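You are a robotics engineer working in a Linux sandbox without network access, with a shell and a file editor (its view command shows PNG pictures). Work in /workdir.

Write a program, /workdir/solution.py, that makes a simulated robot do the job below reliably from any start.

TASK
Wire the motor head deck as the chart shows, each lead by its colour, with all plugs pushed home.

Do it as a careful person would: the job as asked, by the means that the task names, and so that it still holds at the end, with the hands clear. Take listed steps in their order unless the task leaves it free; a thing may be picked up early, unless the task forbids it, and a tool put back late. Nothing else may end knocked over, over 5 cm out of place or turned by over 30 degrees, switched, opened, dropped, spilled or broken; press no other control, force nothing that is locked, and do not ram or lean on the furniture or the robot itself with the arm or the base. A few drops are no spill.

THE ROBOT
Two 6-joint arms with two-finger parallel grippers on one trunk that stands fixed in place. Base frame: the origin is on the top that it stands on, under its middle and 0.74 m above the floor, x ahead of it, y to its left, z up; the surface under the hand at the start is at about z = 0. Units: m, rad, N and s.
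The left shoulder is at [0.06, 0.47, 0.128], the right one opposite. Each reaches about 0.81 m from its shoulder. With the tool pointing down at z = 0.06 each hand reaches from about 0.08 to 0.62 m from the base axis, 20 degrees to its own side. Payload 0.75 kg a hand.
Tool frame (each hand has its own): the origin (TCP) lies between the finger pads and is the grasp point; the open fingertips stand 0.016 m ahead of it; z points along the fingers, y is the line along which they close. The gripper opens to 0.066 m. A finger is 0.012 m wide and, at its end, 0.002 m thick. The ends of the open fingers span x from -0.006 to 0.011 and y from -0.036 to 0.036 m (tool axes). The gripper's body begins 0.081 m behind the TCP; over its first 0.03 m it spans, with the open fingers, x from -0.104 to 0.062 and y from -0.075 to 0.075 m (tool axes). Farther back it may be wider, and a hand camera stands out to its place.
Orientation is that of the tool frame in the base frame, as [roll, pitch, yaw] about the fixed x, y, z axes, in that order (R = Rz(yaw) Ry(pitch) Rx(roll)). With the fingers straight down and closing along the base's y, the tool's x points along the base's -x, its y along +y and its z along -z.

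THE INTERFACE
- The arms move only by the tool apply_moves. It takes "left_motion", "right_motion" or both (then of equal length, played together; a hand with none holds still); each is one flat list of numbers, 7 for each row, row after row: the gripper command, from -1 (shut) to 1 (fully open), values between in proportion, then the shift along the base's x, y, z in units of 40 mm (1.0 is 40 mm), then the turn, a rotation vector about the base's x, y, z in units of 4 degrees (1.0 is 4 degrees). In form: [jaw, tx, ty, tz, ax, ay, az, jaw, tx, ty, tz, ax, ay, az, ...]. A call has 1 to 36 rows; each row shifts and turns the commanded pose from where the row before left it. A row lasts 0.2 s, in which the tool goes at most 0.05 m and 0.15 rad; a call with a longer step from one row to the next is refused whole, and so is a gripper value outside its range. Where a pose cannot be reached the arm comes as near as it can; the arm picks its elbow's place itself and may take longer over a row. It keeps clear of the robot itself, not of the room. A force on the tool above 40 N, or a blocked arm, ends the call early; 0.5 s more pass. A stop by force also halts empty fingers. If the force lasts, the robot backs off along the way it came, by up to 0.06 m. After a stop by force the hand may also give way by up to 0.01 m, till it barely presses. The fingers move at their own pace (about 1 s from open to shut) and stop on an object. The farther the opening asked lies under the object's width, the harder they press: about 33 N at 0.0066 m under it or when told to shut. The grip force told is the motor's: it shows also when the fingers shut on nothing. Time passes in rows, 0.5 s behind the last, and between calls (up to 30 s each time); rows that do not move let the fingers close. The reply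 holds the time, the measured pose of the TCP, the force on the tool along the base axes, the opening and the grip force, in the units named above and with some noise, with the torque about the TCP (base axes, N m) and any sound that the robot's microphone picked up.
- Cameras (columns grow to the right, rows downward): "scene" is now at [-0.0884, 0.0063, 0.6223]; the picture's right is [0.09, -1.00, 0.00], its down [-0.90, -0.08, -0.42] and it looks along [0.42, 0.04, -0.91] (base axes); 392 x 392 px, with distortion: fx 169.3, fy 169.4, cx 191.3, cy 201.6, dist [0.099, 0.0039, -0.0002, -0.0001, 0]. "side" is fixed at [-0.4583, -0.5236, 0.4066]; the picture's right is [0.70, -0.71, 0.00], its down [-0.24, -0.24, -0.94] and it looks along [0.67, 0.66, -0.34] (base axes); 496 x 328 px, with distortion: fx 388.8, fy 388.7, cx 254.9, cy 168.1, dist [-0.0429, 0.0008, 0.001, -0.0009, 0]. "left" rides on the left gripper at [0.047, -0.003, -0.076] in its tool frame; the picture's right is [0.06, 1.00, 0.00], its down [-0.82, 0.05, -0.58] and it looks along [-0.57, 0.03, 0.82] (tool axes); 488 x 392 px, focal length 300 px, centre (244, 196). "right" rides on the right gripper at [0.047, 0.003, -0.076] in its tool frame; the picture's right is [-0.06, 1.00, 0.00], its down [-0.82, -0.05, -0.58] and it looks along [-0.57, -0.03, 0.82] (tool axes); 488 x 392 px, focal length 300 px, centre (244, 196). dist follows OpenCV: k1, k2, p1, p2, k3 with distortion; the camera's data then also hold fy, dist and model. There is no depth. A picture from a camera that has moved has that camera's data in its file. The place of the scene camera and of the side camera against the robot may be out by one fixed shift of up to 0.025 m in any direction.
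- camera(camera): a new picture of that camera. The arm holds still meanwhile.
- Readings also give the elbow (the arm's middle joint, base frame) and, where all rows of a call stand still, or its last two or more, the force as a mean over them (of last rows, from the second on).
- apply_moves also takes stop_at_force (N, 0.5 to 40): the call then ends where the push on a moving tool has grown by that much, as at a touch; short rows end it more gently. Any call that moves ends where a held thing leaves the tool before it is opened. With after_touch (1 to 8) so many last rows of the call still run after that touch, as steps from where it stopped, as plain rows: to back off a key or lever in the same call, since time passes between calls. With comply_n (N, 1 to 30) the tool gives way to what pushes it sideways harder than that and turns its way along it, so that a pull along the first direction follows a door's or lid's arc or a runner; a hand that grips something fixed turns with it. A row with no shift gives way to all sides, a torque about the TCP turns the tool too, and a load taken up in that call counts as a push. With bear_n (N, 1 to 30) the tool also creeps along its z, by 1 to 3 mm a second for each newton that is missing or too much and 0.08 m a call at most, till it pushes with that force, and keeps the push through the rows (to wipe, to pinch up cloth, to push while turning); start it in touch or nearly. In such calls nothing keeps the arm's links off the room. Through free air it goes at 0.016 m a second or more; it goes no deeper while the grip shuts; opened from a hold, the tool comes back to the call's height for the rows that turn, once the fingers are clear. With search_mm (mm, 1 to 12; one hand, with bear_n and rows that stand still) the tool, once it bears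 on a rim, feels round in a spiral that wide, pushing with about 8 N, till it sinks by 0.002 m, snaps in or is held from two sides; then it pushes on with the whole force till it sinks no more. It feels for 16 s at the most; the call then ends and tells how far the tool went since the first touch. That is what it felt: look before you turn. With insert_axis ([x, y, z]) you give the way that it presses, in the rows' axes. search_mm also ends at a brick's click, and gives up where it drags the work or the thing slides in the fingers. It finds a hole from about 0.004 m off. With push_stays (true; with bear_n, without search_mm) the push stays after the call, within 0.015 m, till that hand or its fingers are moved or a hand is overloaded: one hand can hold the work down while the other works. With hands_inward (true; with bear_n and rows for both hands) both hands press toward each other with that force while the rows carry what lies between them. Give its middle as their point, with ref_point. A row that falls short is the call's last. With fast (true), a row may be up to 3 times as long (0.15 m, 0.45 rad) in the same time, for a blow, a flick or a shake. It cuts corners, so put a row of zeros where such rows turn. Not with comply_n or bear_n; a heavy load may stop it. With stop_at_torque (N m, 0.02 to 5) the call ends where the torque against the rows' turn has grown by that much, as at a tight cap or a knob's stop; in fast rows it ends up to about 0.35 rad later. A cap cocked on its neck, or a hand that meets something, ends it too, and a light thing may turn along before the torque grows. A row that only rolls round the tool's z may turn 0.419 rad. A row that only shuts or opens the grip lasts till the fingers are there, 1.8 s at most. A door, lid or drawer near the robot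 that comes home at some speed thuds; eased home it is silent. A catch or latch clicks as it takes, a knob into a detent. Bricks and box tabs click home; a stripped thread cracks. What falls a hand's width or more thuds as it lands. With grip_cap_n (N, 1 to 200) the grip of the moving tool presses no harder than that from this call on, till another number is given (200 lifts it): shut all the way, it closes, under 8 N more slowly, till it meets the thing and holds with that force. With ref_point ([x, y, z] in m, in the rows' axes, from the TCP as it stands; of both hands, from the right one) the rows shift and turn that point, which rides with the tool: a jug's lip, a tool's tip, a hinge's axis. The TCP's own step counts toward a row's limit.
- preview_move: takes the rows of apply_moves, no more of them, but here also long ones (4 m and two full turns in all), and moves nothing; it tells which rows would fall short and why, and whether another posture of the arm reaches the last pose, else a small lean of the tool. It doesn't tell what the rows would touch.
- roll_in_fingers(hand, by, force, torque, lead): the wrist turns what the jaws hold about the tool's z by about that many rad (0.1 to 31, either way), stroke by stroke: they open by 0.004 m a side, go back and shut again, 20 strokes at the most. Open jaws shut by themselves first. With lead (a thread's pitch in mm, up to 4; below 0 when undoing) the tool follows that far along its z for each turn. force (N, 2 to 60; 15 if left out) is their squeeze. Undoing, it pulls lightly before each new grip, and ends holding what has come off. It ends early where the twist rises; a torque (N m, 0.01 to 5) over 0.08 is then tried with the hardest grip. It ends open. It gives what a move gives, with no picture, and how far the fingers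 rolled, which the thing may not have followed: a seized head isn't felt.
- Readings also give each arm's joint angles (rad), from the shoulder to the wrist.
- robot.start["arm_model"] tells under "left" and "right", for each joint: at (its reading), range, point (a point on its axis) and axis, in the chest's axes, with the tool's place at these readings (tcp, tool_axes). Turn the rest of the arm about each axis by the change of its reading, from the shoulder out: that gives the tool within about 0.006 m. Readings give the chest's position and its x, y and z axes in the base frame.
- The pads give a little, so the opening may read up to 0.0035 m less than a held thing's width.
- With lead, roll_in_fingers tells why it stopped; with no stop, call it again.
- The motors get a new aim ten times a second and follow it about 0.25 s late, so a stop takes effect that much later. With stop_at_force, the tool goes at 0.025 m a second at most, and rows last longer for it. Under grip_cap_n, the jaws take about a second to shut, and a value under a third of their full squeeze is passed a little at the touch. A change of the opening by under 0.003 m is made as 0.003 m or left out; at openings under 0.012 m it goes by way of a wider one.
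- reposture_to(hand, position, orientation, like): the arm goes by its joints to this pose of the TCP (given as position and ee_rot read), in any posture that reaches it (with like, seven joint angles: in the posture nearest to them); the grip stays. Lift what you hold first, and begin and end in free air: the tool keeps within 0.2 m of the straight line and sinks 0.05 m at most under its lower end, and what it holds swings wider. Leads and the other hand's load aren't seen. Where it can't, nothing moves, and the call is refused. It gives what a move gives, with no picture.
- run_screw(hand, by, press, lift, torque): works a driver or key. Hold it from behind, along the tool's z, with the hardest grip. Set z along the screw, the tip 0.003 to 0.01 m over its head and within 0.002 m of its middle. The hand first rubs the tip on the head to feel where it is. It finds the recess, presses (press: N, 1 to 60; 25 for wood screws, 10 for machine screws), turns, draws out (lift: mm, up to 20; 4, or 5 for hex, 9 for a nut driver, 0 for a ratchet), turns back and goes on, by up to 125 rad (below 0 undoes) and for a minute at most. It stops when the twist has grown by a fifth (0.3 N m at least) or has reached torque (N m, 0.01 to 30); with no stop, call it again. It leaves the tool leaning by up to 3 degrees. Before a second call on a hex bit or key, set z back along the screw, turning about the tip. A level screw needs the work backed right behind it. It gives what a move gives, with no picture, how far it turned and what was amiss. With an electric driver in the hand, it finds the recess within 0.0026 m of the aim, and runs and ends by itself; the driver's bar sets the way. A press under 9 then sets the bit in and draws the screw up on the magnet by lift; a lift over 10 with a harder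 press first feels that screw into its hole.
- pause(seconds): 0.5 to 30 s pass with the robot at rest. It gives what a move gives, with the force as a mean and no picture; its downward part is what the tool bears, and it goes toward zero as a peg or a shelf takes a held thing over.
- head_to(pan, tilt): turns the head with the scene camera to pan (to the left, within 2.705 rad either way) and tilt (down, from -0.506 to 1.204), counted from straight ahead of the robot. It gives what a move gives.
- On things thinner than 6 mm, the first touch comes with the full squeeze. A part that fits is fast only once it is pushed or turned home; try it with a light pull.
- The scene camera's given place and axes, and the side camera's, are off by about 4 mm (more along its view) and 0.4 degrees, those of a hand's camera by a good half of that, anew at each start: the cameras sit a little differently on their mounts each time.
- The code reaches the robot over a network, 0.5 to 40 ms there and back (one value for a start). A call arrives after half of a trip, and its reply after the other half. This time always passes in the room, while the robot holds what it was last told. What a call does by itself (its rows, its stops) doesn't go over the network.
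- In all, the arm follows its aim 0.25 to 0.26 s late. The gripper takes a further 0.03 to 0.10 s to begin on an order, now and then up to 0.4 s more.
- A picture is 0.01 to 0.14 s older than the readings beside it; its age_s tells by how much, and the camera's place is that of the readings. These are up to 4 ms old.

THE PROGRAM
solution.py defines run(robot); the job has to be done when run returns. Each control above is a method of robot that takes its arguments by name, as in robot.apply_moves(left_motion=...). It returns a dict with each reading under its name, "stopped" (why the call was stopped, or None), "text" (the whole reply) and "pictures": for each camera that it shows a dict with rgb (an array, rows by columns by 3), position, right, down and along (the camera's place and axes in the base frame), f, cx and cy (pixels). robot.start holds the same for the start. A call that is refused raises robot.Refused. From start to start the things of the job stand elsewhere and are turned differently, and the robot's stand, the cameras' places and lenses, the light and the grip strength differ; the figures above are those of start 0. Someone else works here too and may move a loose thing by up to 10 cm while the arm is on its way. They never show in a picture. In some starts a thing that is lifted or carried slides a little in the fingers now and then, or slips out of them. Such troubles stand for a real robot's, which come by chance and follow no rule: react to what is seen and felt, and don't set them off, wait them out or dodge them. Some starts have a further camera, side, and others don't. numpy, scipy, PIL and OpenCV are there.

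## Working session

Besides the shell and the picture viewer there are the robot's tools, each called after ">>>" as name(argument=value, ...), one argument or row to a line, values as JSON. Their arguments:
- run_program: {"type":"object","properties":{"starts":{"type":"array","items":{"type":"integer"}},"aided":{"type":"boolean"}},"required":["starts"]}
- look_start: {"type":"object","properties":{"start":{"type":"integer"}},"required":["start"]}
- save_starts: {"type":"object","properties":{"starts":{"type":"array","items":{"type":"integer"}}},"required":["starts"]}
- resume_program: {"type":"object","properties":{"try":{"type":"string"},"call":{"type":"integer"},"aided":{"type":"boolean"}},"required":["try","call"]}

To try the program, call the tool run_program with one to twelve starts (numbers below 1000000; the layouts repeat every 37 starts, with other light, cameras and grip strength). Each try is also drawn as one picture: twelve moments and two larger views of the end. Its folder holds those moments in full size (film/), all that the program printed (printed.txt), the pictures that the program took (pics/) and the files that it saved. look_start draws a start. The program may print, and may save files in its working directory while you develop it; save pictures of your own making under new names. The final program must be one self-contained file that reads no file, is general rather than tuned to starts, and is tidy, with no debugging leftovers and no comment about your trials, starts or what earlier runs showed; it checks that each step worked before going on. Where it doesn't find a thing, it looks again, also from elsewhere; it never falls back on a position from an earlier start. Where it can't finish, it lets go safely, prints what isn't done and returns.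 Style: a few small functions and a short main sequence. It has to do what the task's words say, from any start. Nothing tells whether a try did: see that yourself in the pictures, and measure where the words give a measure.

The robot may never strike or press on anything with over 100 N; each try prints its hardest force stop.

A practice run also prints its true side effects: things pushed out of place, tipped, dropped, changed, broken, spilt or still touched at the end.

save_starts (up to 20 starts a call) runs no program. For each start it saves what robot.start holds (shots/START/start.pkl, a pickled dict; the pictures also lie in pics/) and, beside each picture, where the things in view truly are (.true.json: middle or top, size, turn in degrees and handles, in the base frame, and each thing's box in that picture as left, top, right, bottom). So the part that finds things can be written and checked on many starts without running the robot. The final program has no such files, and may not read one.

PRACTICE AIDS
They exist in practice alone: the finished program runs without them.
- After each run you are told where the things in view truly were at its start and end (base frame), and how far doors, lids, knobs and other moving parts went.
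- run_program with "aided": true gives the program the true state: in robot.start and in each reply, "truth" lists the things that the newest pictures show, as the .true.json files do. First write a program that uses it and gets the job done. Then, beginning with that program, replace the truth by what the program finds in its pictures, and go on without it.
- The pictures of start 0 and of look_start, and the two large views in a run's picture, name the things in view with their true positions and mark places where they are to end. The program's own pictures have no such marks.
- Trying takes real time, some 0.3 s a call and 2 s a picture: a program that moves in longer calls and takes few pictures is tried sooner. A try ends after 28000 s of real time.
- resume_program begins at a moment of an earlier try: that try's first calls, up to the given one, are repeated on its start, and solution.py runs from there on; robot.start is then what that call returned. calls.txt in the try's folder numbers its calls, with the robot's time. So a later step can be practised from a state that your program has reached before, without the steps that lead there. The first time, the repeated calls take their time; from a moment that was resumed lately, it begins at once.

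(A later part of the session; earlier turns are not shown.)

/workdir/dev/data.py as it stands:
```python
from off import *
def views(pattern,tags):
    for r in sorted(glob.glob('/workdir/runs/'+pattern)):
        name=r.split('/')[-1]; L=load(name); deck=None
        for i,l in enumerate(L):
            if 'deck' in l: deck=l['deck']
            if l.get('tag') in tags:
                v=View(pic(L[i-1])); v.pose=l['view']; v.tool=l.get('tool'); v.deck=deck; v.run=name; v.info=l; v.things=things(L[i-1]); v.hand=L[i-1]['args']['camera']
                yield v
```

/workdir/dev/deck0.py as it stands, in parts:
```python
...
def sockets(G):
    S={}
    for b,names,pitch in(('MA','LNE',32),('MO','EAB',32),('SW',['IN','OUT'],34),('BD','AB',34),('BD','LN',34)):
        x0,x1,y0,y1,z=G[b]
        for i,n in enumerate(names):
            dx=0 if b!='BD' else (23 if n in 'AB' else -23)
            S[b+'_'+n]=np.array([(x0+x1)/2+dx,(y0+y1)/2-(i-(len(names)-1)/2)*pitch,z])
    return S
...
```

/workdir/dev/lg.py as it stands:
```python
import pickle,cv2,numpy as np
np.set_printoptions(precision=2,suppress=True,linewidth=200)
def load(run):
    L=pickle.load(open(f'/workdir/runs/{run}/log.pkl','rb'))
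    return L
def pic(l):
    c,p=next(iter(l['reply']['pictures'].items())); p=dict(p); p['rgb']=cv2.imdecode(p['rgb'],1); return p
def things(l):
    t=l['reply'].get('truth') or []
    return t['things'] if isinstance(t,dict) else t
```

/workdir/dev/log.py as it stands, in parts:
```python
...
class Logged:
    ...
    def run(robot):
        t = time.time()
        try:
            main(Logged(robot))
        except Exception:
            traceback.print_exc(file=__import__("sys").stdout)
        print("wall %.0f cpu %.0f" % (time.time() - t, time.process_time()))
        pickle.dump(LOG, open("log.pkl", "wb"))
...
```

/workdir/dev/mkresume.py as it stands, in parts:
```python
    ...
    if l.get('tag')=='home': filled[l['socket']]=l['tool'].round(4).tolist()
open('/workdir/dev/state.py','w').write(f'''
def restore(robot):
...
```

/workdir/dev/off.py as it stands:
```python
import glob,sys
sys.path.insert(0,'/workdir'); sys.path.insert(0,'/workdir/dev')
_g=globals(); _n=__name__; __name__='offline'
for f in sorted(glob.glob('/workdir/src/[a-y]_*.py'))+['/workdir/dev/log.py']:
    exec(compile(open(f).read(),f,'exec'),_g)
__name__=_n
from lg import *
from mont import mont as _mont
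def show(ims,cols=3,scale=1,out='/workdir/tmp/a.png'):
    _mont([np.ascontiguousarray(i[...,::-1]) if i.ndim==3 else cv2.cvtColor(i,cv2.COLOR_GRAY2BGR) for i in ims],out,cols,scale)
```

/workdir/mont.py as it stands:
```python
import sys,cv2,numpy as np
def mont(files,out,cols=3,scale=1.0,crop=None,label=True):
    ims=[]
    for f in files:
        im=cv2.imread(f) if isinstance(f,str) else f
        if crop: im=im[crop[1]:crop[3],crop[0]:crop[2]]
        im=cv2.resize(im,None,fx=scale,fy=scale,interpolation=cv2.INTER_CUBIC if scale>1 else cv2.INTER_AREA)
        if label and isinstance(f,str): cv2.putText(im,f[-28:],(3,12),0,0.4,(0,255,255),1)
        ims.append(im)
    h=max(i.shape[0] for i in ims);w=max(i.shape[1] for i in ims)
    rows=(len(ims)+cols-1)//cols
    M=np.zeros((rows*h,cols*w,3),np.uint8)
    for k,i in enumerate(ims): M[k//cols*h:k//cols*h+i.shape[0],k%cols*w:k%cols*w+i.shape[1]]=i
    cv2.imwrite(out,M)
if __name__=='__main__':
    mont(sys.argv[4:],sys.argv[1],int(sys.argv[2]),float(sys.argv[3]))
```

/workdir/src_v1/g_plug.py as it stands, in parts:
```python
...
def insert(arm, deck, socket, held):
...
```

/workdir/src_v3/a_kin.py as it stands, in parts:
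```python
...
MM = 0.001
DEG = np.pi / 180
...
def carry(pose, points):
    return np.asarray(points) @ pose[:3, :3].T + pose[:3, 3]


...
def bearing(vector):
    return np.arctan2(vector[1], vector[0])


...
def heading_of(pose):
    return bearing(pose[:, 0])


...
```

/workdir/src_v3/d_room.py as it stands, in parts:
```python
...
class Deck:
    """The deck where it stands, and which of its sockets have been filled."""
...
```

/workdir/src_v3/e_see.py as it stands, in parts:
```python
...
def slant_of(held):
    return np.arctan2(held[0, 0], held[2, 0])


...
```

>>> run_program(
  starts=[4,5,7,8,9,10,11,12],
  aided=true,
)

```text
start 4: the program ran to its end; ended at 808 s after 730 calls; force stops 0; side effects: none; picture: runs/027_start4/film.png
truly, at the start (base frame, m): brown lead middle [0.093, 0.152, 0.002]; brown bullet plug middle [-0.006, 0.14, 0.006], turned -74.0 degrees; brown bullet plug middle [0.023, 0.113, 0.006], turned -74.0 degrees; black lead middle [0.265, -0.262, 0.002]; black bullet plug middle [0.167, -0.267, 0.006], turned -78.0 degrees; black bullet plug middle [0.193, -0.296, 0.006], turned -78.0 degrees; blue lead middle [0.13, 0.219, 0.002]; blue bullet plug middle [0.034, 0.271, 0.006], turned -110.0 degrees; blue bullet plug middle [0.041, 0.232, 0.006], turned -110.0 degrees; green lead middle [0.221, 0.294, 0.002]; green bullet plug middle [0.13, 0.333, 0.006], turned -104.0 degrees; green bullet plug middle [0.141, 0.295, 0.006], turned -104.0 degrees; red lead middle [0.085, -0.311, 0.002]; red bullet plug middle [-0.005, -0.249, 0.006], turned -117.0 degrees; red bullet plug middle [-0.002, -0.288, 0.006], turned -117.0 degrees; white lead middle [0.317, -0.503, 0.002]
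truly, at the end (base frame, m): brown lead middle [0.135, -0.018, 0.058]; brown bullet plug middle [0.088, -0.033, 0.054], turned 5.0 degrees; brown bullet plug middle [0.148, 0.054, 0.05], turned 145.0 degrees; black lead middle [0.127, -0.11, 0.06]; black bullet plug middle [0.088, -0.067, 0.054], turned 148.0 degrees; black bullet plug middle [0.158, -0.105, 0.05], turned -53.0 degrees; blue lead middle [0.168, -0.033, 0.071]; blue bullet plug middle [0.148, 0.022, 0.051], turned -87.0 degrees; blue bullet plug middle [0.158, -0.139, 0.052], turned -119.0 degrees; green lead middle [0.153, -0.004, 0.097]; green bullet plug middle [0.22, 0.038, 0.064], turned -117.0 degrees; green bullet plug middle [0.148, -0.01, 0.05], turned -35.0 degrees; red lead middle [0.206, -0.005, 0.07]; red bullet plug middle [0.204, -0.105, 0.05], turned -60.0 degrees; red bullet plug middle [0.22, 0.006, 0.064], turned -44.0 degrees; white lead middle [0.218, -0.045, 0.082]
missing set()
wall 1663 cpu 34

start 5: the program ran to its end; ended at 738 s after 674 calls; force stops 1, the hardest at 44 N; side effects: none; picture: runs/027_start5/film.png
truly, at the start (base frame, m): brown lead middle [0.272, 0.248, 0.003]; brown bullet plug middle [0.173, 0.247, 0.006], turned -85.0 degrees; brown bullet plug middle [0.198, 0.221, 0.006], turned -82.0 degrees; black lead middle [0.241, -0.139, 0.003]; black bullet plug middle [0.15, -0.098, 0.006], turned -91.0 degrees; black bullet plug middle [0.17, -0.132, 0.006], turned -91.0 degrees; blue lead middle [0.261, 0.285, 0.003]; blue bullet plug middle [0.162, 0.329, 0.006], turned -104.0 degrees; blue bullet plug middle [0.171, 0.292, 0.006], turned -103.0 degrees; green lead middle [0.361, 0.334, 0.002]; green bullet plug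 middle [0.292, 0.405, 0.006], turned -127.0 degrees; green bullet plug middle [0.288, 0.366, 0.006], turned -127.0 degrees; red lead middle [0.257, -0.2, 0.002]; red bullet plug middle [0.153, -0.232, 0.006], turned -65.0 degrees; red bullet plug middle [0.186, -0.254, 0.006], turned -65.0 degrees; white lead middle [0.449, -0.33, 0.002]
truly, at the end (base frame, m): brown lead middle [0.263, 0.082, 0.073]; brown bullet plug middle [0.238, 0.017, 0.054], turned 113.0 degrees; brown bullet plug middle [0.298, 0.104, 0.05], turned -86.0 degrees; black lead middle [0.251, -0.05, 0.052]; black bullet plug middle [0.308, -0.055, 0.05], turned -41.0 degrees; black bullet plug middle [0.238, -0.017, 0.054], turned -21.0 degrees; blue lead middle [0.319, 0.009, 0.071]; blue bullet plug middle [0.298, 0.072, 0.05], turned -98.0 degrees; blue bullet plug middle [0.308, -0.089, 0.05], turned -35.0 degrees; green lead middle [0.321, 0.04, 0.101]; green bullet plug middle [0.37, 0.088, 0.064], turned -111.0 degrees; green bullet plug middle [0.298, 0.04, 0.05], turned 70.0 degrees; red lead middle [0.356, 0.045, 0.067]; red bullet plug middle [0.354, -0.055, 0.05], turned -54.0 degrees; red bullet plug middle [0.37, 0.056, 0.064], turned -53.0 degrees; white lead middle [0.355, 0.011, 0.074]
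missing set()
wall 1538 cpu 36

start 7: the program ran to its end; ended at 764 s after 719 calls; force stops 0; side effects: none; picture: runs/027_start7/film.png
truly, at the start (base frame, m): brown lead middle [0.353, 0.184, 0.002]; brown bullet plug middle [0.255, 0.194, 0.006], turned -87.0 degrees; brown bullet plug middle [0.277, 0.161, 0.006], turned -87.0 degrees; black lead middle [0.437, -0.221, 0.002]; black bullet plug middle [0.345, -0.183, 0.006], turned -103.0 degrees; black bullet plug middle [0.357, -0.221, 0.006], turned -103.0 degrees; blue lead middle [0.328, 0.312, 0.002]; blue bullet plug middle [0.219, 0.312, 0.006], turned -82.0 degrees; blue bullet plug middle [0.244, 0.281, 0.006], turned -82.0 degrees; green lead middle [0.373, 0.442, 0.002]; green bullet plug middle [0.275, 0.429, 0.006], turned -74.0 degrees; green bullet plug middle [0.303, 0.402, 0.006], turned -74.0 degrees; red lead middle [0.217, -0.162, 0.002]; red bullet plug middle [0.108, -0.155, 0.006], turned -85.0 degrees; red bullet plug middle [0.131, -0.188, 0.006], turned -85.0 degrees; white lead middle [0.284, -0.245, 0.002]
truly, at the end (base frame, m): brown lead middle [0.258, 0.033, 0.068]; brown bullet plug middle [0.298, 0.104, 0.05], turned -95.0 degrees; brown bullet plug middle [0.238, 0.017, 0.056], turned -11.0 degrees; black lead middle [0.253, -0.002, 0.076]; black bullet plug middle [0.308, -0.055, 0.05], turned -38.0 degrees; black bullet plug middle [0.238, -0.017, 0.054], turned -19.0 degrees; blue lead middle [0.343, -0.009, 0.07]; blue bullet plug middle [0.308, -0.089, 0.05], turned 154.0 degrees; blue bullet plug middle [0.298, 0.072, 0.05], turned -99.0 degrees; green lead middle [0.321, 0.041, 0.098]; green bullet plug middle [0.37, 0.088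, 0.064], turned -111.0 degrees; green bullet plug middle [0.298, 0.04, 0.05], turned 70.0 degrees; red lead middle [0.373, -0.013, 0.073]; red bullet plug middle [0.37, 0.056, 0.064], turned 135.0 degrees; red bullet plug middle [0.354, -0.055, 0.05], turned -52.0 degrees; white lead middle [0.377, -0.035, 0.077]
missing set()
wall 1604 cpu 33

start 8: the program ran to its end; ended at 686 s after 631 calls; force stops 2, the hardest at 44 N; side effects: none; picture: runs/027_start8/film.png
truly, at the start (base frame, m): brown lead middle [0.377, 0.223, 0.002]; brown bullet plug middle [0.28, 0.244, 0.006], turned -93.0 degrees; brown bullet plug middle [0.298, 0.209, 0.006], turned -93.0 degrees; black lead middle [0.225, -0.178, 0.002]; black bullet plug middle [0.142, -0.125, 0.006], turned -113.0 degrees; black bullet plug middle [0.147, -0.164, 0.006], turned -113.0 degrees; blue lead middle [0.38, 0.295, 0.002]; blue bullet plug middle [0.272, 0.31, 0.006], turned -90.0 degrees; blue bullet plug middle [0.292, 0.276, 0.006], turned -90.0 degrees; green lead middle [0.21, 0.315, 0.002]; green bullet plug middle [0.116, 0.309, 0.006], turned -87.0 degrees; green bullet plug middle [0.137, 0.276, 0.006], turned -87.0 degrees; red lead middle [0.338, -0.233, 0.002]; red bullet plug middle [0.228, -0.232, 0.006], turned -82.0 degrees; red bullet plug middle [0.253, -0.263, 0.006], turned -82.0 degrees; white lead middle [0.219, -0.269, 0.002]
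truly, at the end (base frame, m): brown lead middle [0.288, 0.027, 0.07]; brown bullet plug middle [0.238, 0.017, 0.054], turned 166.0 degrees; brown bullet plug middle [0.298, 0.104, 0.05], turned -89.0 degrees; black lead middle [0.26, -0.035, 0.06]; black bullet plug middle [0.238, -0.017, 0.054], turned -111.0 degrees; black bullet plug middle [0.308, -0.055, 0.05], turned 39.0 degrees; blue lead middle [0.331, -0.015, 0.065]; blue bullet plug middle [0.298, 0.072, 0.05], turned -100.0 degrees; blue bullet plug middle [0.308, -0.089, 0.05], turned 63.0 degrees; green lead middle [0.323, 0.083, 0.08]; green bullet plug middle [0.37, 0.088, 0.064], turned -111.0 degrees; green bullet plug middle [0.298, 0.04, 0.051], turned -149.0 degrees; red lead middle [0.351, 0.042, 0.074]; red bullet plug middle [0.37, 0.056, 0.064], turned 91.0 degrees; red bullet plug middle [0.354, -0.055, 0.05], turned -55.0 degrees; white lead middle [0.384, 0.008, 0.083]
missing set()
wall 1334 cpu 33

start 9: the program ran to its end; ended at 841 s after 785 calls; force stops 2, the hardest at 43 N; side effects: none; picture: runs/027_start9/film.png
truly, at the start (base frame, m): brown lead middle [0.18, 0.18, 0.002]; brown bullet plug middle [0.093, 0.221, 0.006], turned -113.0 degrees; brown bullet plug middle [0.098, 0.182, 0.006], turned -113.0 degrees; black lead middle [0.118, -0.184, 0.002]; black bullet plug middle [0.022, -0.163, 0.006], turned -93.0 degrees; black bullet plug middle [0.04, -0.198, 0.006], turned -93.0 degrees; blue lead middle [0.182, 0.264, 0.002]; blue bullet plug middle [0.093, 0.327, 0.006], turned -117.0 degrees; blue bullet plug middle [0.096, 0.287, 0.006], turned -117.0 degrees; green lead middle [0.301, 0.356, 0.002]; green bullet plug middle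 [0.206, 0.384, 0.006], turned -98.0 degrees; green bullet plug middle [0.222, 0.348, 0.006], turned -98.0 degrees; red lead middle [0.359, -0.296, 0.002]; red bullet plug middle [0.254, -0.268, 0.006], turned -97.0 degrees; red bullet plug middle [0.27, -0.304, 0.006], turned -97.0 degrees; white lead middle [0.319, -0.396, 0.002]
truly, at the end (base frame, m): brown lead middle [0.193, 0.035, 0.053]; brown bullet plug middle [0.138, 0.017, 0.054], turned 119.0 degrees; brown bullet plug middle [0.198, 0.104, 0.05], turned 151.0 degrees; black lead middle [0.17, -0.045, 0.054]; black bullet plug middle [0.138, -0.017, 0.054], turned 171.0 degrees; black bullet plug middle [0.208, -0.055, 0.052], turned 34.0 degrees; blue lead middle [0.19, 0.016, 0.079]; blue bullet plug middle [0.198, 0.072, 0.05], turned -101.0 degrees; blue bullet plug middle [0.208, -0.089, 0.05], turned -115.0 degrees; green lead middle [0.212, 0.043, 0.092]; green bullet plug middle [0.27, 0.088, 0.064], turned -110.0 degrees; green bullet plug middle [0.198, 0.04, 0.05], turned 18.0 degrees; red lead middle [0.269, 0.048, 0.077]; red bullet plug middle [0.254, -0.055, 0.05], turned -52.0 degrees; red bullet plug middle [0.27, 0.056, 0.065], turned -38.0 degrees; white lead middle [0.281, 0.011, 0.082]
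missing set()
wall 1811 cpu 38

start 10: the program ran to its end; ended at 829 s after 731 calls; force stops 0; side effects: none; picture: runs/027_start10/film.png
truly, at the start (base frame, m): brown lead middle [0.393, 0.144, 0.002]; brown bullet plug middle [0.302, 0.182, 0.006], turned -104.0 degrees; brown bullet plug middle [0.313, 0.144, 0.006], turned -104.0 degrees; black lead middle [0.195, -0.235, 0.002]; black bullet plug middle [0.097, -0.248, 0.006], turned -73.0 degrees; black bullet plug middle [0.126, -0.275, 0.006], turned -73.0 degrees; blue lead middle [0.286, 0.238, 0.002]; blue bullet plug middle [0.177, 0.25, 0.006], turned -88.0 degrees; blue bullet plug middle [0.198, 0.217, 0.006], turned -88.0 degrees; green lead middle [0.35, 0.348, 0.002]; green bullet plug middle [0.255, 0.376, 0.006], turned -97.0 degrees; green bullet plug middle [0.271, 0.34, 0.006], turned -97.0 degrees; red lead middle [0.285, -0.366, 0.002]; red bullet plug middle [0.186, -0.32, 0.006], turned -107.0 degrees; red bullet plug middle [0.196, -0.358, 0.006], turned -107.0 degrees; white lead middle [0.296, -0.464, 0.002]
truly, at the end (base frame, m): brown lead middle [0.247, -0.006, 0.063]; brown bullet plug middle [0.188, -0.033, 0.054], turned 159.0 degrees; brown bullet plug middle [0.248, 0.054, 0.05], turned -95.0 degrees; black lead middle [0.224, -0.11, 0.093]; black bullet plug middle [0.258, -0.105, 0.05], turned 32.0 degrees; black bullet plug middle [0.188, -0.067, 0.054], turned 162.0 degrees; blue lead middle [0.249, -0.026, 0.07]; blue bullet plug middle [0.258, -0.139, 0.05], turned -133.0 degrees; blue bullet plug middle [0.248, 0.022, 0.05], turned -98.0 degrees; green lead middle [0.258, -0.002, 0.098]; green bullet plug middle [0.32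, 0.038, 0.064], turned -120.0 degrees; green bullet plug middle [0.248, -0.01, 0.05], turned -21.0 degrees; red lead middle [0.331, -0.007, 0.079]; red bullet plug middle [0.304, -0.105, 0.05], turned -53.0 degrees; red bullet plug middle [0.32, 0.006, 0.065], turned -47.0 degrees; white lead middle [0.331, -0.039, 0.083]
missing set()
wall 1715 cpu 37

start 11: the program ran to its end; ended at 905 s after 804 calls; force stops 1, the hardest at 40 N; side effects: none; picture: runs/027_start11/film.png
truly, at the start (base frame, m): brown lead middle [0.349, 0.345, 0.002]; brown bullet plug middle [0.257, 0.31, 0.006], turned -60.0 degrees; brown bullet plug middle [0.291, 0.29, 0.006], turned -60.0 degrees; black lead middle [0.335, -0.132, 0.002]; black bullet plug middle [0.266, -0.06, 0.006], turned -127.0 degrees; black bullet plug middle [0.261, -0.099, 0.006], turned -127.0 degrees; blue lead middle [0.224, 0.293, 0.005]; blue bullet plug middle [0.122, 0.315, 0.006], turned -97.0 degrees; blue bullet plug middle [0.138, 0.279, 0.006], turned -97.0 degrees; green lead middle [0.349, 0.44, 0.002]; green bullet plug middle [0.256, 0.472, 0.006], turned -100.0 degrees; green bullet plug middle [0.269, 0.435, 0.006], turned -100.0 degrees; red lead middle [0.436, -0.221, 0.002]; red bullet plug middle [0.333, -0.185, 0.006], turned -101.0 degrees; red bullet plug middle [0.346, -0.222, 0.006], turned -101.0 degrees; white lead middle [0.248, -0.27, 0.002]
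truly, at the end (base frame, m): brown lead middle [0.26, 0.153, 0.052]; brown bullet plug middle [0.238, 0.117, 0.054], turned -153.0 degrees; brown bullet plug middle [0.298, 0.204, 0.05], turned -127.0 degrees; black lead middle [0.3, 0.097, 0.062]; black bullet plug middle [0.238, 0.083, 0.054], turned -60.0 degrees; black bullet plug middle [0.308, 0.045, 0.05], turned 33.0 degrees; blue lead middle [0.321, 0.067, 0.055]; blue bullet plug middle [0.308, 0.011, 0.05], turned -110.0 degrees; blue bullet plug middle [0.298, 0.172, 0.05], turned -102.0 degrees; green lead middle [0.361, 0.13, 0.08]; green bullet plug middle [0.298, 0.14, 0.05], turned -149.0 degrees; green bullet plug middle [0.37, 0.188, 0.064], turned -114.0 degrees; red lead middle [0.376, 0.1, 0.061]; red bullet plug middle [0.37, 0.156, 0.064], turned 156.0 degrees; red bullet plug middle [0.354, 0.045, 0.05], turned -60.0 degrees; white lead middle [0.387, 0.104, 0.084]
missing set()
wall 1713 cpu 38

start 12: the program ran to its end; ended at 794 s after 694 calls; force stops 0; side effects: none; picture: runs/027_start12/film.png
truly, at the start (base frame, m): brown lead middle [0.366, 0.123, 0.002]; brown bullet plug middle [0.278, 0.156, 0.006], turned -112.0 degrees; brown bullet plug middle [0.283, 0.117, 0.006], turned -112.0 degrees; black lead middle [0.259, -0.213, 0.002]; black bullet plug middle [0.16, -0.208, 0.006], turned -67.0 degrees; black bullet plug middle [0.192, -0.231, 0.006], turned -67.0 degrees; blue lead middle [0.214, 0.163, 0.002]; blue bullet plug middle [0.116, 0.169, 0.006], turned -105.0 degrees; blue bullet plug middle [0.127, 0.131, 0.006], turned -105.0 degrees; green lead middle [0.404, 0.359, 0.002]; green bullet plug middle [0.305, 0.363, 0.006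], turned -83.0 degrees; green bullet plug middle [0.329, 0.331, 0.006], turned -83.0 degrees; red lead middle [0.246, -0.301, 0.002]; red bullet plug middle [0.137, -0.301, 0.006], turned -82.0 degrees; red bullet plug middle [0.161, -0.332, 0.006], turned -82.0 degrees; white lead middle [0.383, -0.363, 0.002]
truly, at the end (base frame, m): brown lead middle [0.228, 0.0, 0.061]; brown bullet plug middle [0.248, 0.054, 0.05], turned -145.0 degrees; brown bullet plug middle [0.188, -0.033, 0.054], turned 23.0 degrees; black lead middle [0.208, -0.101, 0.062]; black bullet plug middle [0.188, -0.067, 0.054], turned -29.0 degrees; black bullet plug middle [0.258, -0.105, 0.05], turned 29.0 degrees; blue lead middle [0.265, -0.037, 0.05]; blue bullet plug middle [0.248, 0.022, 0.05], turned -96.0 degrees; blue bullet plug middle [0.258, -0.139, 0.051], turned -151.0 degrees; green lead middle [0.264, 0.0, 0.096]; green bullet plug middle [0.32, 0.038, 0.064], turned -119.0 degrees; green bullet plug middle [0.248, -0.01, 0.052], turned -22.0 degrees; red lead middle [0.286, -0.025, 0.074]; red bullet plug middle [0.32, 0.006, 0.064], turned 91.0 degrees; red bullet plug middle [0.304, -0.105, 0.05], turned -53.0 degrees; white lead middle [0.328, -0.038, 0.079]
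missing set()
wall 1564 cpu 35
```

```bash
cd /workdir; cp -r src src_v4; for r in runs/027_start*; do echo "== $r"; grep -e TROUBLE -e FAILED -e '!' -e unplug -e pulled $r/notes.txt | grep -v "\[('heard', 'snap')\]$" | cut -c1-150; done; cat > dev/t59.py <<'E'
# height history of plugs that ever stand >=1.5 mm high after HOME
from off import *
import re
for r in sorted(glob.glob('/workdir/runs/'+sys.argv[1])):
    name=r.split('/')[-1]; L=load(name); deck=Deck([l['deck'] for l in L if 'deck' in l][0]); n=0; H={}
    for l in L:
        n+='call' in l
        if l.get('tag')=='home': H[l['socket']]=(l['colour'],[])
        if 'call' in l:
            for s,(col,h) in H.items():
                P=[x for x in things(l) if x['name']==col+' bullet plug' and np.linalg.norm(np.array(x['centre'])[:2]-deck.sockets[s][:2])<0.006]
                if P:
                    z=round((P[0]['centre'][2]-deck.sockets[s][2])/MM-9.7)
                    if not h or h[-1][1]!=z: h.append((n,z,P[0].get('tilt')))
    for s,(col,h) in H.items():
        if any(x[1]>=1 for x in h): print(name,s,h[:8])
E
python3 dev/t59.py '027*'
```

```text
== runs/027_start10
 147.6 #113 unplug [ 0.54  0.82 -1.37] 9.9
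 149.8 #116    !  [('heard', 'pop')]
 150.5 #117 pulled (array([248.,  55.,  81.]), -95.0, 3)
 368.9 #318 FAILED (array([248.,  22.,  55.]), 143.0, 1)
 457.9 #395 FAILED (array([ 258., -139.,   52.]), 172.0, 2)
 487.7 #420 TROUBLE the plug does not sit in the fingers as needed
== runs/027_start11
 534.3 #483    ! stopped in row 1 (right hand): the force on the tool passed its limit at 40 N (the readings are from after the []
 535.0 #485 FAILED (array([369., 159.,  64.]), 144.0, 69)
 555.7 #499 TROUBLE the plug was not made out in the fingers
 700.2 #637 FAILED (array([298., 141.,  54.]), 169.0, 2)
 746.2 #676 TROUBLE it is no longer where it was
 760.6 #684 TROUBLE it is no longer where it was
== runs/027_start12
 211.2 #176 FAILED (array([188., -68.,  56.]), -74.0, 2)
 232.5 #192 TROUBLE the plug was not made out in the fingers
 413.9 #355 FAILED (array([249.,  22.,  55.]), 142.0, 3)
== runs/027_start4
 503.6 #452 FAILED (array([148.,  22.,  56.]), 143.0, 1)
== runs/027_start5
 237.2 #204    ! stopped in row 1 (right hand): the force on the tool passed its limit at 44 N (the readings are from after the []
 694.6 #640 FAILED (array([298.,  39.,  52.]), 29.0, 1)
== runs/027_start7
 492.6 #470 FAILED None
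 716.3 #684 FAILED (array([298.,  40.,  56.]), 30.0, 0)
== runs/027_start8
 219.9 #191    ! stopped in row 1 (right hand): the force on the tool passed its limit at 44 N (the readings are from after the []
 320.6 #288    ! stopped in row 1 (right hand): the force on the tool passed its limit at 42 N (the readings are from after the []
== runs/027_start9
 275.8 #230    ! stopped in row 1 (right hand): the force on the tool passed its limit at 43 N (the readings are from after the []
 331.0 #304    ! stopped in row 1 (left hand): the force on the tool passed its limit at 40 N (the readings are from after the  []
 331.0 #305 FAILED (array([198.,  72.,  55.]), 141.0, 1)
 683.5 #633 FAILED None
 708.6 #659 FAILED None
 743.8 #699 FAILED None
 780.2 #733 FAILED None
 787.7 #739 TROUBLE the plug did not go into MOTOR B
027_start10 MOTOR A [(541, 1, 2)]
027_start12 BOARD N [(425, 1, 1)]
027_start12 MAINS E [(683, 2, 1)]
027_start4 MAINS N [(475, 1, 2)]
027_start4 BOARD N [(514, 2, 1)]
027_start7 SWITCH IN [(164, 2, 1)]
027_start8 MAINS E [(620, 1, 1)]
027_start9 BOARD L [(193, 2, 2)]
027_start9 MOTOR A [(462, 1, 1)]
```

```bash
cd /workdir && python3 dev/t56.py '027*' | grep -e FAIL -e ' [12]/[^ ]*$' -e "nan"; python3 - <<'E'
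import sys; sys.path.insert(0,'/workdir/dev')
from data import *
ims=[]
want={('027_start12','MAINS E'),('027_start4','BOARD N'),('027_start7','SWITCH IN'),('027_start9','BOARD L')}
prev=None
for v in views('027*',['over','failed','home']):
    if v.info['tag']=='failed' or v.info['tag']=='home' and (v.run,v.info['socket']) in want:
        for w in (prev,v):
            im=cv2.resize(w.rgb[0:220,134:354],None,fx=0.9,fy=0.9); cv2.putText(im,w.info['tag']+' '+w.run[9:]+' '+w.info['socket'],(2,14),0,0.5,(255,0,255),2); ims.append(im)
    prev=v
show(ims,8,1)
E
```

```text
10 l MAINS N    FAIL 5/4.9:19 5/4.6:29 5/4.5:35 5/4.4:36
10 l BOARD N    FAIL 5/4.0:16 5/3.3:21 2/0.9:27 2/0.0:34 2/-0.0:38
10 r MOTOR A    HOME 5/3.2:15 2/-0.5:19 2/-2.6:21 1/-7.6:22*
10 r BOARD B    HOME nan/4.7:19 nan/3.3:22 nan/1.0:27 nan/-0.8:30*
10 r MOTOR B    HOME nan/-1.1:11* nan/-1.1:12 nan/-1.2:19 nan/-6.9:20
11 r MOTOR A    FAIL 9/7.7:14 9/7.4:20 6/3.2:22
11 l MAINS E    FAIL 6/4.0:19 5/3.0:26 5/2.7:29 4/1.6:35 4/1.6:36
11 r BOARD B    HOME nan/6.0:18 nan/4.8:25 nan/1.8:28 nan/1.5:36*
11 r MOTOR B    HOME nan/5.6:14 nan/0.9:19* nan/1.1:26 nan/0.6:32
12 r SWITCH OUT FAIL 8/7.2:24 8/7.0:27 2/-7.5:27
12 l MAINS N    FAIL 6/5.5:23 6/4.8:30 5/4.6:36
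12 r BOARD B    HOME nan/3.7:17 nan/-0.7:25* nan/-0.8:25 nan/-0.6:29
12 r MOTOR B    HOME nan/2.4:18 nan/0.9:26* nan/0.5:29
12 l MAINS E    HOME 5/3.9:19 2/0.8:23 2/-0.8:29*
4 l MAINS N    FAIL 6/6.7:23 6/6.5:31 6/6.2:38
4 l MAINS N    HOME 4/5.1:18 1/1.5:24* 1/1.2:30
4 l BOARD N    HOME 3/2.4:17 1/0.5:23* 1/0.4:28 1/-1.2:35
4 r BOARD B    HOME nan/4.0:19 nan/-0.1:18* nan/-0.3:24 nan/-0.6:28
4 r MOTOR B    HOME nan/3.7:18 nan/2.7:22 nan/-0.7:25* nan/-0.9:26 nan/-2.2:30
5 r BOARD B    HOME nan/4.0:21 nan/3.0:23 nan/1.0:27 nan/-0.2:32*
5 r MOTOR B    HOME nan/2.0:11 nan/-0.9:16* nan/-2.3:19 nan/-8.5:24
5 l MAINS E    FAIL 6/5.2:22 5/4.8:25 4/3.6:33 3/2.4:34 2/1.5:35
7 l SWITCH IN  HOME 2/1.3:15 1/0.7:21* 1/-7.1:26
7 r BOARD B    HOME nan/1.2:18* nan/0.9:26 nan/-2.0:26 nan/-3.0:26 nan/-6.8:29
7 r MOTOR B    FAIL 
7 r MOTOR B    HOME nan/5.6:18 nan/1.0:16* nan/0.7:22 nan/-1.0:31
7 l MAINS E    FAIL 7/6.6:20 6/6.0:25 6/5.4:37
8 r BOARD B    HOME nan/1.5:18 nan/-0.0:28* nan/-0.4:24 nan/-0.4:24 nan/-0.6:34
8 r MOTOR B    HOME nan/-1.6:14* nan/-1.8:15 nan/-2.0:20 nan/-8.4:25
8 l MAINS E    HOME 6/5.7:19 5/4.6:24 3/2.7:29 1/0.4:36*
9 r BOARD L    HOME 2/2.4:16 1/1.6:21* 1/1.6:30
9 l MAINS N    FAIL 6/6.3:22 6/5.8:28 5/5.2:38
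9 r BOARD B    HOME nan/2.7:17 nan/0.9:20* nan/0.9:28
9 r MOTOR B    FAIL nan/4.1:17 nan/2.3:22 nan/-4.5:24 nan/-5.0:22 nan/-5.5:29 nan/-5.7:36
9 r MOTOR B    FAIL nan/4.8:18 nan/2.8:22 nan/1.4:28 nan/0.7:36
9 r MOTOR B    FAIL nan/3.8:15 nan/3.3:19 nan/-0.4:26 nan/-0.3:28 nan/-0.4:36
9 r MOTOR B    FAIL nan/6.0:17 nan/5.7:27 nan/5.7:32 nan/5.4:34 nan/5.2:38
9 r MOTOR B    HOME nan/4.8:18 nan/1.8:22* nan/0.8:30
```

View /workdir/tmp/a.png

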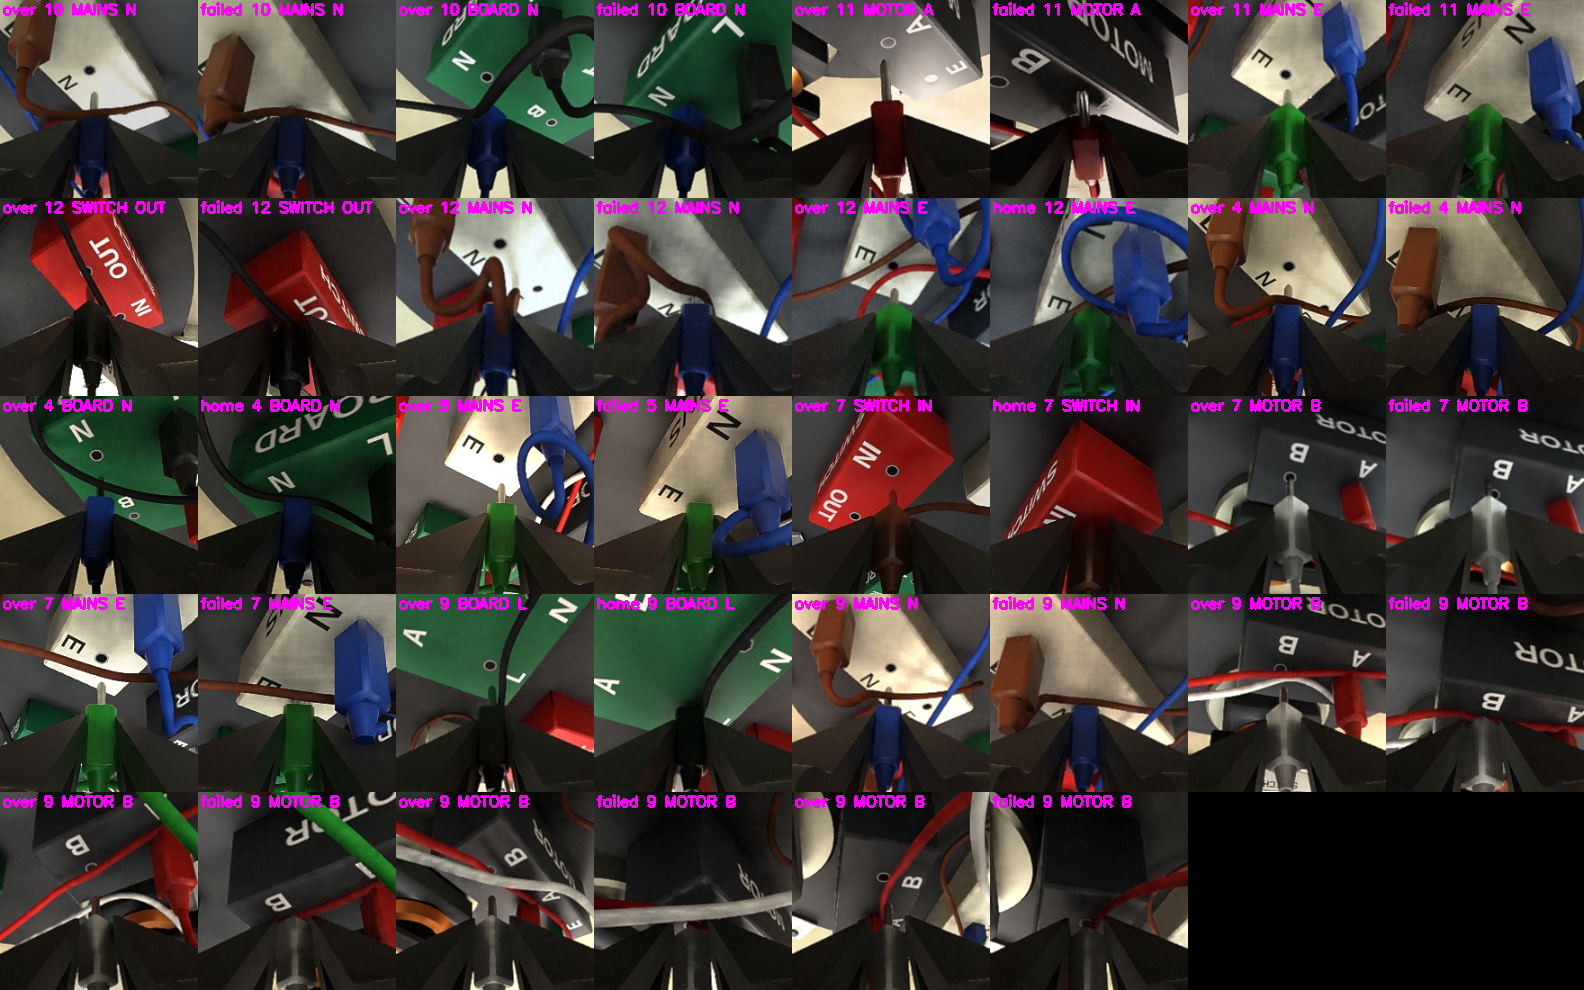

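```bash
cd /workdir && cat > dev/t60.py <<'E'
# outcome vs neighbour position in hand axes
from off import *
import re
rows=[]
for pat in sys.argv[1:]:
  for r in sorted(glob.glob('/workdir/runs/'+pat)):
    name=r.split('/')[-1]; L=load(name); deck=Deck([l['deck'] for l in L if 'deck' in l][0]); filled={}; last=None
    for i,l in enumerate(L):
        if 'call' in l and l['call']=='apply_moves': last=l
        if l.get('tag') in('home','failed'):
            s=l['socket']; T=l['tool']; place=deck.sockets[s]; h=heading_of(T)
            P=[x for x in things(L[i-1]) if x['name']==l['colour']+' bullet plug' and np.linalg.norm(np.array(x['centre'])[:2]-place[:2])<0.006]
            z=round((P[0]['centre'][2]-place[2])/MM-9.7) if P else None
            N=[(o,deck.sockets[o]-place) for o in filled if o!=s and np.linalg.norm((deck.sockets[o]-place)[:2])<0.04]
            for o,d in N:
                rows.append((round(abs((np.degrees(bearing(d)-h)+180)%360-180)),l['tag'],z,name[2:],s,o,round(slant_of(l['held'])/DEG),(carry(np.linalg.inv(T),deck.sockets[o]+0.033*Z)/MM).round().tolist()))
            if l['tag']=='home': filled[s]=1
for r in sorted(rows,key=lambda r:r[0]): print(*r)
E
python3 dev/t60.py '025*' '027*'
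```

```text
10 home 0 7_start4 MAINS E MAINS N 33 [16.0, 7.0, -22.0]
17 home 0 7_start9 MAINS E MAINS N 21 [22.0, 10.0, -16.0]
20 home 2 7_start12 MAINS E MAINS N 23 [18.0, 11.0, -15.0]
21 home 0 7_start10 MAINS E MAINS N 31 [17.0, 12.0, -21.0]
23 home 0 5_start4 MAINS E MAINS N 23 [21.0, 13.0, -14.0]
27 home 1 7_start12 BOARD N BOARD L 24 [17.0, 16.0, -17.0]
29 failed 3 5_start4 BOARD N BOARD L 31 [17.0, -17.0, -17.0]
29 home 0 5_start5 MAINS E MAINS N 21 [21.0, 16.0, -18.0]
29 failed 2 7_start5 MAINS E MAINS N 27 [17.0, 16.0, -14.0]
29 failed 6 7_start7 MAINS E MAINS N 31 [17.0, 16.0, -14.0]
29 home 1 7_start8 MAINS E MAINS N 26 [18.0, 14.0, -18.0]
30 failed 3 5_start4 BOARD N BOARD L 31 [17.0, -16.0, -18.0]
30 failed 4 5_start4 BOARD N BOARD L 31 [18.0, -17.0, -16.0]
30 home 1 5_start6 MAINS E MAINS N 24 [18.0, 16.0, -16.0]
31 failed 2 5_start4 BOARD N BOARD L 29 [18.0, -16.0, -18.0]
34 home 0 5_start7 BOARD N BOARD L 18 [25.0, 19.0, -20.0]
36 failed 5 7_start10 MAINS N MAINS L 26 [16.0, -19.0, -12.0]
36 failed 4 7_start11 MAINS E MAINS N 24 [17.0, 18.0, -12.0]
37 failed 5 7_start12 MAINS N MAINS L 34 [10.0, -21.0, -13.0]
37 failed 6 7_start4 MAINS N MAINS L 28 [16.0, -20.0, -12.0]
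38 failed 2 7_start10 BOARD N BOARD L 26 [16.0, 21.0, -15.0]
39 failed 2 5_start4 BOARD N BOARD L 26 [15.0, 22.0, -16.0]
40 failed 6 5_start4 BOARD N BOARD L 31 [15.0, 21.0, -14.0]
40 failed 2 5_start4 BOARD N BOARD L 28 [15.0, 23.0, -14.0]
40 failed 5 5_start4 BOARD N BOARD L 31 [15.0, 22.0, -13.0]
40 home 0 5_start4 BOARD N BOARD L 23 [17.0, 22.0, -17.0]
41 failed 5 7_start9 MAINS N MAINS L 26 [16.0, -21.0, -12.0]
44 home 0 5_start5 BOARD N BOARD L 21 [16.0, 24.0, -18.0]
44 failed 2 5_start6 BOARD N BOARD L 24 [17.0, 24.0, -17.0]
44 home 1 5_start6 BOARD N BOARD L 29 [13.0, 24.0, -15.0]
47 home 0 7_start10 BOARD N BOARD L 27 [7.0, 26.0, -19.0]
55 home 0 7_start5 BOARD N BOARD L 21 [15.0, 27.0, -17.0]
57 home 1 5_start6 BOARD A BOARD B 38 [4.0, -27.0, -15.0]
58 home 0 5_start4 MAINS N MAINS L 23 [10.0, -27.0, -11.0]
58 home 0 5_start4 MAINS N MAINS L 30 [6.0, -26.0, -12.0]
60 home 1 7_start4 BOARD N BOARD L 29 [6.0, 30.0, -14.0]
63 home 0 7_start7 BOARD N BOARD L 22 [9.0, 32.0, -14.0]
64 home 0 7_start8 BOARD N BOARD L 31 [-2.0, 30.0, -17.0]
64 home 0 7_start9 BOARD N BOARD L 23 [8.0, 31.0, -10.0]
66 failed None 7_start9 MOTOR B MOTOR A 29 [-0.0, 29.0, -15.0]
69 home 0 7_start11 BOARD N BOARD L 28 [8.0, 31.0, -5.0]
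70 home 0 7_start5 MAINS E MAINS N 32 [-5.0, 30.0, -13.0]
70 home 0 7_start7 MAINS E MAINS N 31 [-6.0, 30.0, -14.0]
74 home None 5_start5 BOARD B BOARD A 27 [-1.0, 32.0, -11.0]
76 home 0 7_start11 MAINS E MAINS N 26 [-4.0, 30.0, -13.0]
77 home 0 7_start11 MAINS N MAINS L 26 [-2.0, 31.0, -9.0]
78 home 0 7_start9 MAINS N MAINS L 27 [-4.0, 31.0, -10.0]
79 home 0 7_start8 MAINS N MAINS L 26 [-5.0, 30.0, -13.0]
80 home 0 7_start5 MAINS N MAINS L 28 [-4.0, 32.0, -6.0]
81 home 0 5_start6 MOTOR A MOTOR B 34 [-4.0, -32.0, -9.0]
81 home 0 7_start7 MAINS N MAINS L 21 [-6.0, 32.0, -14.0]
82 home 0 7_start10 MAINS N MAINS L 26 [-9.0, 31.0, -12.0]
82 home 0 7_start12 MAINS N MAINS L 34 [-8.0, 31.0, -8.0]
90 home 0 5_start7 MAINS N MAINS L 32 [-13.0, 33.0, -4.0]
91 home 0 5_start5 MAINS N MAINS L 24 [-9.0, 32.0, -3.0]
91 home 1 5_start6 MAINS N MAINS L 22 [-6.0, 31.0, -6.0]
91 home 0 5_start6 MAINS N MAINS L 30 [-10.0, 32.0, -3.0]
92 home 0 5_start5 MOTOR E MOTOR A 29 [-12.0, -32.0, -3.0]
92 home 1 7_start4 MAINS N MAINS L 27 [-11.0, 32.0, -4.0]
95 home 0 7_start4 SWITCH IN SWITCH OUT 26 [-9.0, 33.0, -7.0]
107 failed None 7_start7 MOTOR B MOTOR A 19 [-12.0, 33.0, 10.0]
107 failed None 7_start9 MOTOR B MOTOR A 27 [-18.0, 30.0, -6.0]
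107 home None 7_start9 MOTOR B MOTOR A 26 [-13.0, 30.0, -7.0]
108 home None 7_start5 MOTOR B MOTOR A 31 [-22.0, 30.0, -4.0]
109 home None 7_start10 MOTOR B MOTOR A 29 [-23.0, 29.0, -5.0]
109 home None 7_start4 MOTOR B MOTOR A 36 [-22.0, 30.0, -0.0]
109 home None 7_start8 MOTOR B MOTOR A 31 [-22.0, 30.0, -5.0]
110 home None 7_start12 MOTOR B MOTOR A 28 [-17.0, 30.0, -3.0]
111 home 0 7_start7 MOTOR E MOTOR A 34 [-25.0, -30.0, -3.0]
112 home 0 7_start5 MOTOR E MOTOR A 29 [-25.0, -30.0, -3.0]
112 home 0 7_start8 MOTOR E MOTOR A 26 [-19.0, -31.0, -4.0]
112 home 0 7_start9 MOTOR E MOTOR A 26 [-19.0, -30.0, 0.0]
114 home 2 5_start4 SWITCH IN SWITCH OUT 28 [-18.0, 31.0, 4.0]
114 home None 7_start11 MOTOR B MOTOR A 46 [-22.0, 29.0, 6.0]
116 home None 5_start4 BOARD B BOARD A 34 [-24.0, 29.0, 4.0]
116 home 0 7_start11 MOTOR E MOTOR A 29 [-21.0, -29.0, 1.0]
117 home 0 5_start4 MOTOR E MOTOR A 30 [-20.0, -28.0, 5.0]
117 home None 7_start11 BOARD B BOARD A 36 [-22.0, 30.0, 7.0]
118 home 0 5_start4 MOTOR E MOTOR A 31 [-24.0, -28.0, 4.0]
118 home 0 7_start4 MOTOR E MOTOR A 26 [-24.0, -28.0, 1.0]
119 home 0 5_start4 MOTOR E MOTOR A 30 [-21.0, -28.0, 4.0]
119 home 0 5_start4 MOTOR E MOTOR A 30 [-20.0, -28.0, 6.0]
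119 home 0 5_start4 MOTOR E MOTOR A 30 [-20.0, -28.0, 4.0]
119 home 0 5_start4 MOTOR E MOTOR A 30 [-23.0, -28.0, 6.0]
119 home 0 5_start4 MOTOR E MOTOR A 30 [-22.0, -28.0, 5.0]
120 home 0 5_start7 MOTOR E MOTOR A 36 [-25.0, -28.0, 5.0]
120 home 0 7_start10 MOTOR E MOTOR A 33 [-28.0, -27.0, 0.0]
120 home 0 7_start12 MOTOR E MOTOR A 34 [-24.0, -28.0, 5.0]
121 home 0 5_start7 MOTOR E MOTOR A 30 [-21.0, -27.0, 3.0]
121 home None 7_start8 BOARD B BOARD A 36 [-27.0, 28.0, 6.0]
122 home 0 5_start6 MOTOR E MOTOR A 31 [-24.0, -27.0, 6.0]
122 home 0 5_start7 MOTOR E MOTOR A 30 [-22.0, -27.0, 3.0]
122 home None 7_start9 BOARD B BOARD A 28 [-25.0, 29.0, 2.0]
123 home 0 5_start7 MOTOR E MOTOR A 30 [-23.0, -26.0, 1.0]
123 home 0 5_start7 MOTOR E MOTOR A 30 [-25.0, -26.0, 0.0]
123 home None 7_start10 BOARD B BOARD A 31 [-27.0, 28.0, 5.0]
123 home None 7_start12 BOARD B BOARD A 31 [-26.0, 29.0, 3.0]
123 home None 7_start5 BOARD B BOARD A 34 [-26.0, 28.0, 6.0]
123 home None 7_start7 BOARD B BOARD A 26 [-29.0, 29.0, -2.0]
124 home None 5_start7 BOARD B BOARD A 32 [-26.0, 29.0, 6.0]
124 home None 5_start7 BOARD B BOARD A 30 [-28.0, 29.0, 2.0]
126 home None 7_start4 BOARD B BOARD A 32 [-30.0, 26.0, 9.0]
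138 home None 5_start4 MOTOR B MOTOR A 29 [-31.0, 21.0, 4.0]
138 home None 5_start5 MOTOR B MOTOR A 28 [-29.0, 22.0, 1.0]
139 home None 5_start7 MOTOR B MOTOR A 29 [-30.0, 21.0, 6.0]
142 home None 7_start7 MOTOR B MOTOR A 31 [-31.0, -19.0, 7.0]
145 failed None 7_start9 MOTOR B MOTOR A 31 [-35.0, 20.0, 4.0]
157 home 0 7_start12 SWITCH IN SWITCH OUT 33 [-37.0, -13.0, 12.0]
158 home 0 7_start5 SWITCH OUT SWITCH IN 24 [-41.0, 13.0, 1.0]
159 home 0 5_start6 SWITCH OUT SWITCH IN 24 [-36.0, 12.0, 7.0]
159 home 0 7_start8 SWITCH OUT SWITCH IN 22 [-33.0, 11.0, 1.0]
160 home 0 7_start7 SWITCH OUT SWITCH IN 22 [-42.0, 13.0, 0.0]
161 home 0 5_start7 SWITCH OUT SWITCH IN 24 [-39.0, 12.0, 2.0]
161 home 0 7_start11 SWITCH OUT SWITCH IN 24 [-40.0, 11.0, 3.0]
162 home 0 7_start10 SWITCH OUT SWITCH IN 28 [-42.0, 11.0, 4.0]
163 failed None 7_start9 MOTOR B MOTOR A 32 [-40.0, -9.0, 9.0]
170 home 0 7_start9 SWITCH OUT SWITCH IN 26 [-41.0, 6.0, 3.0]
```

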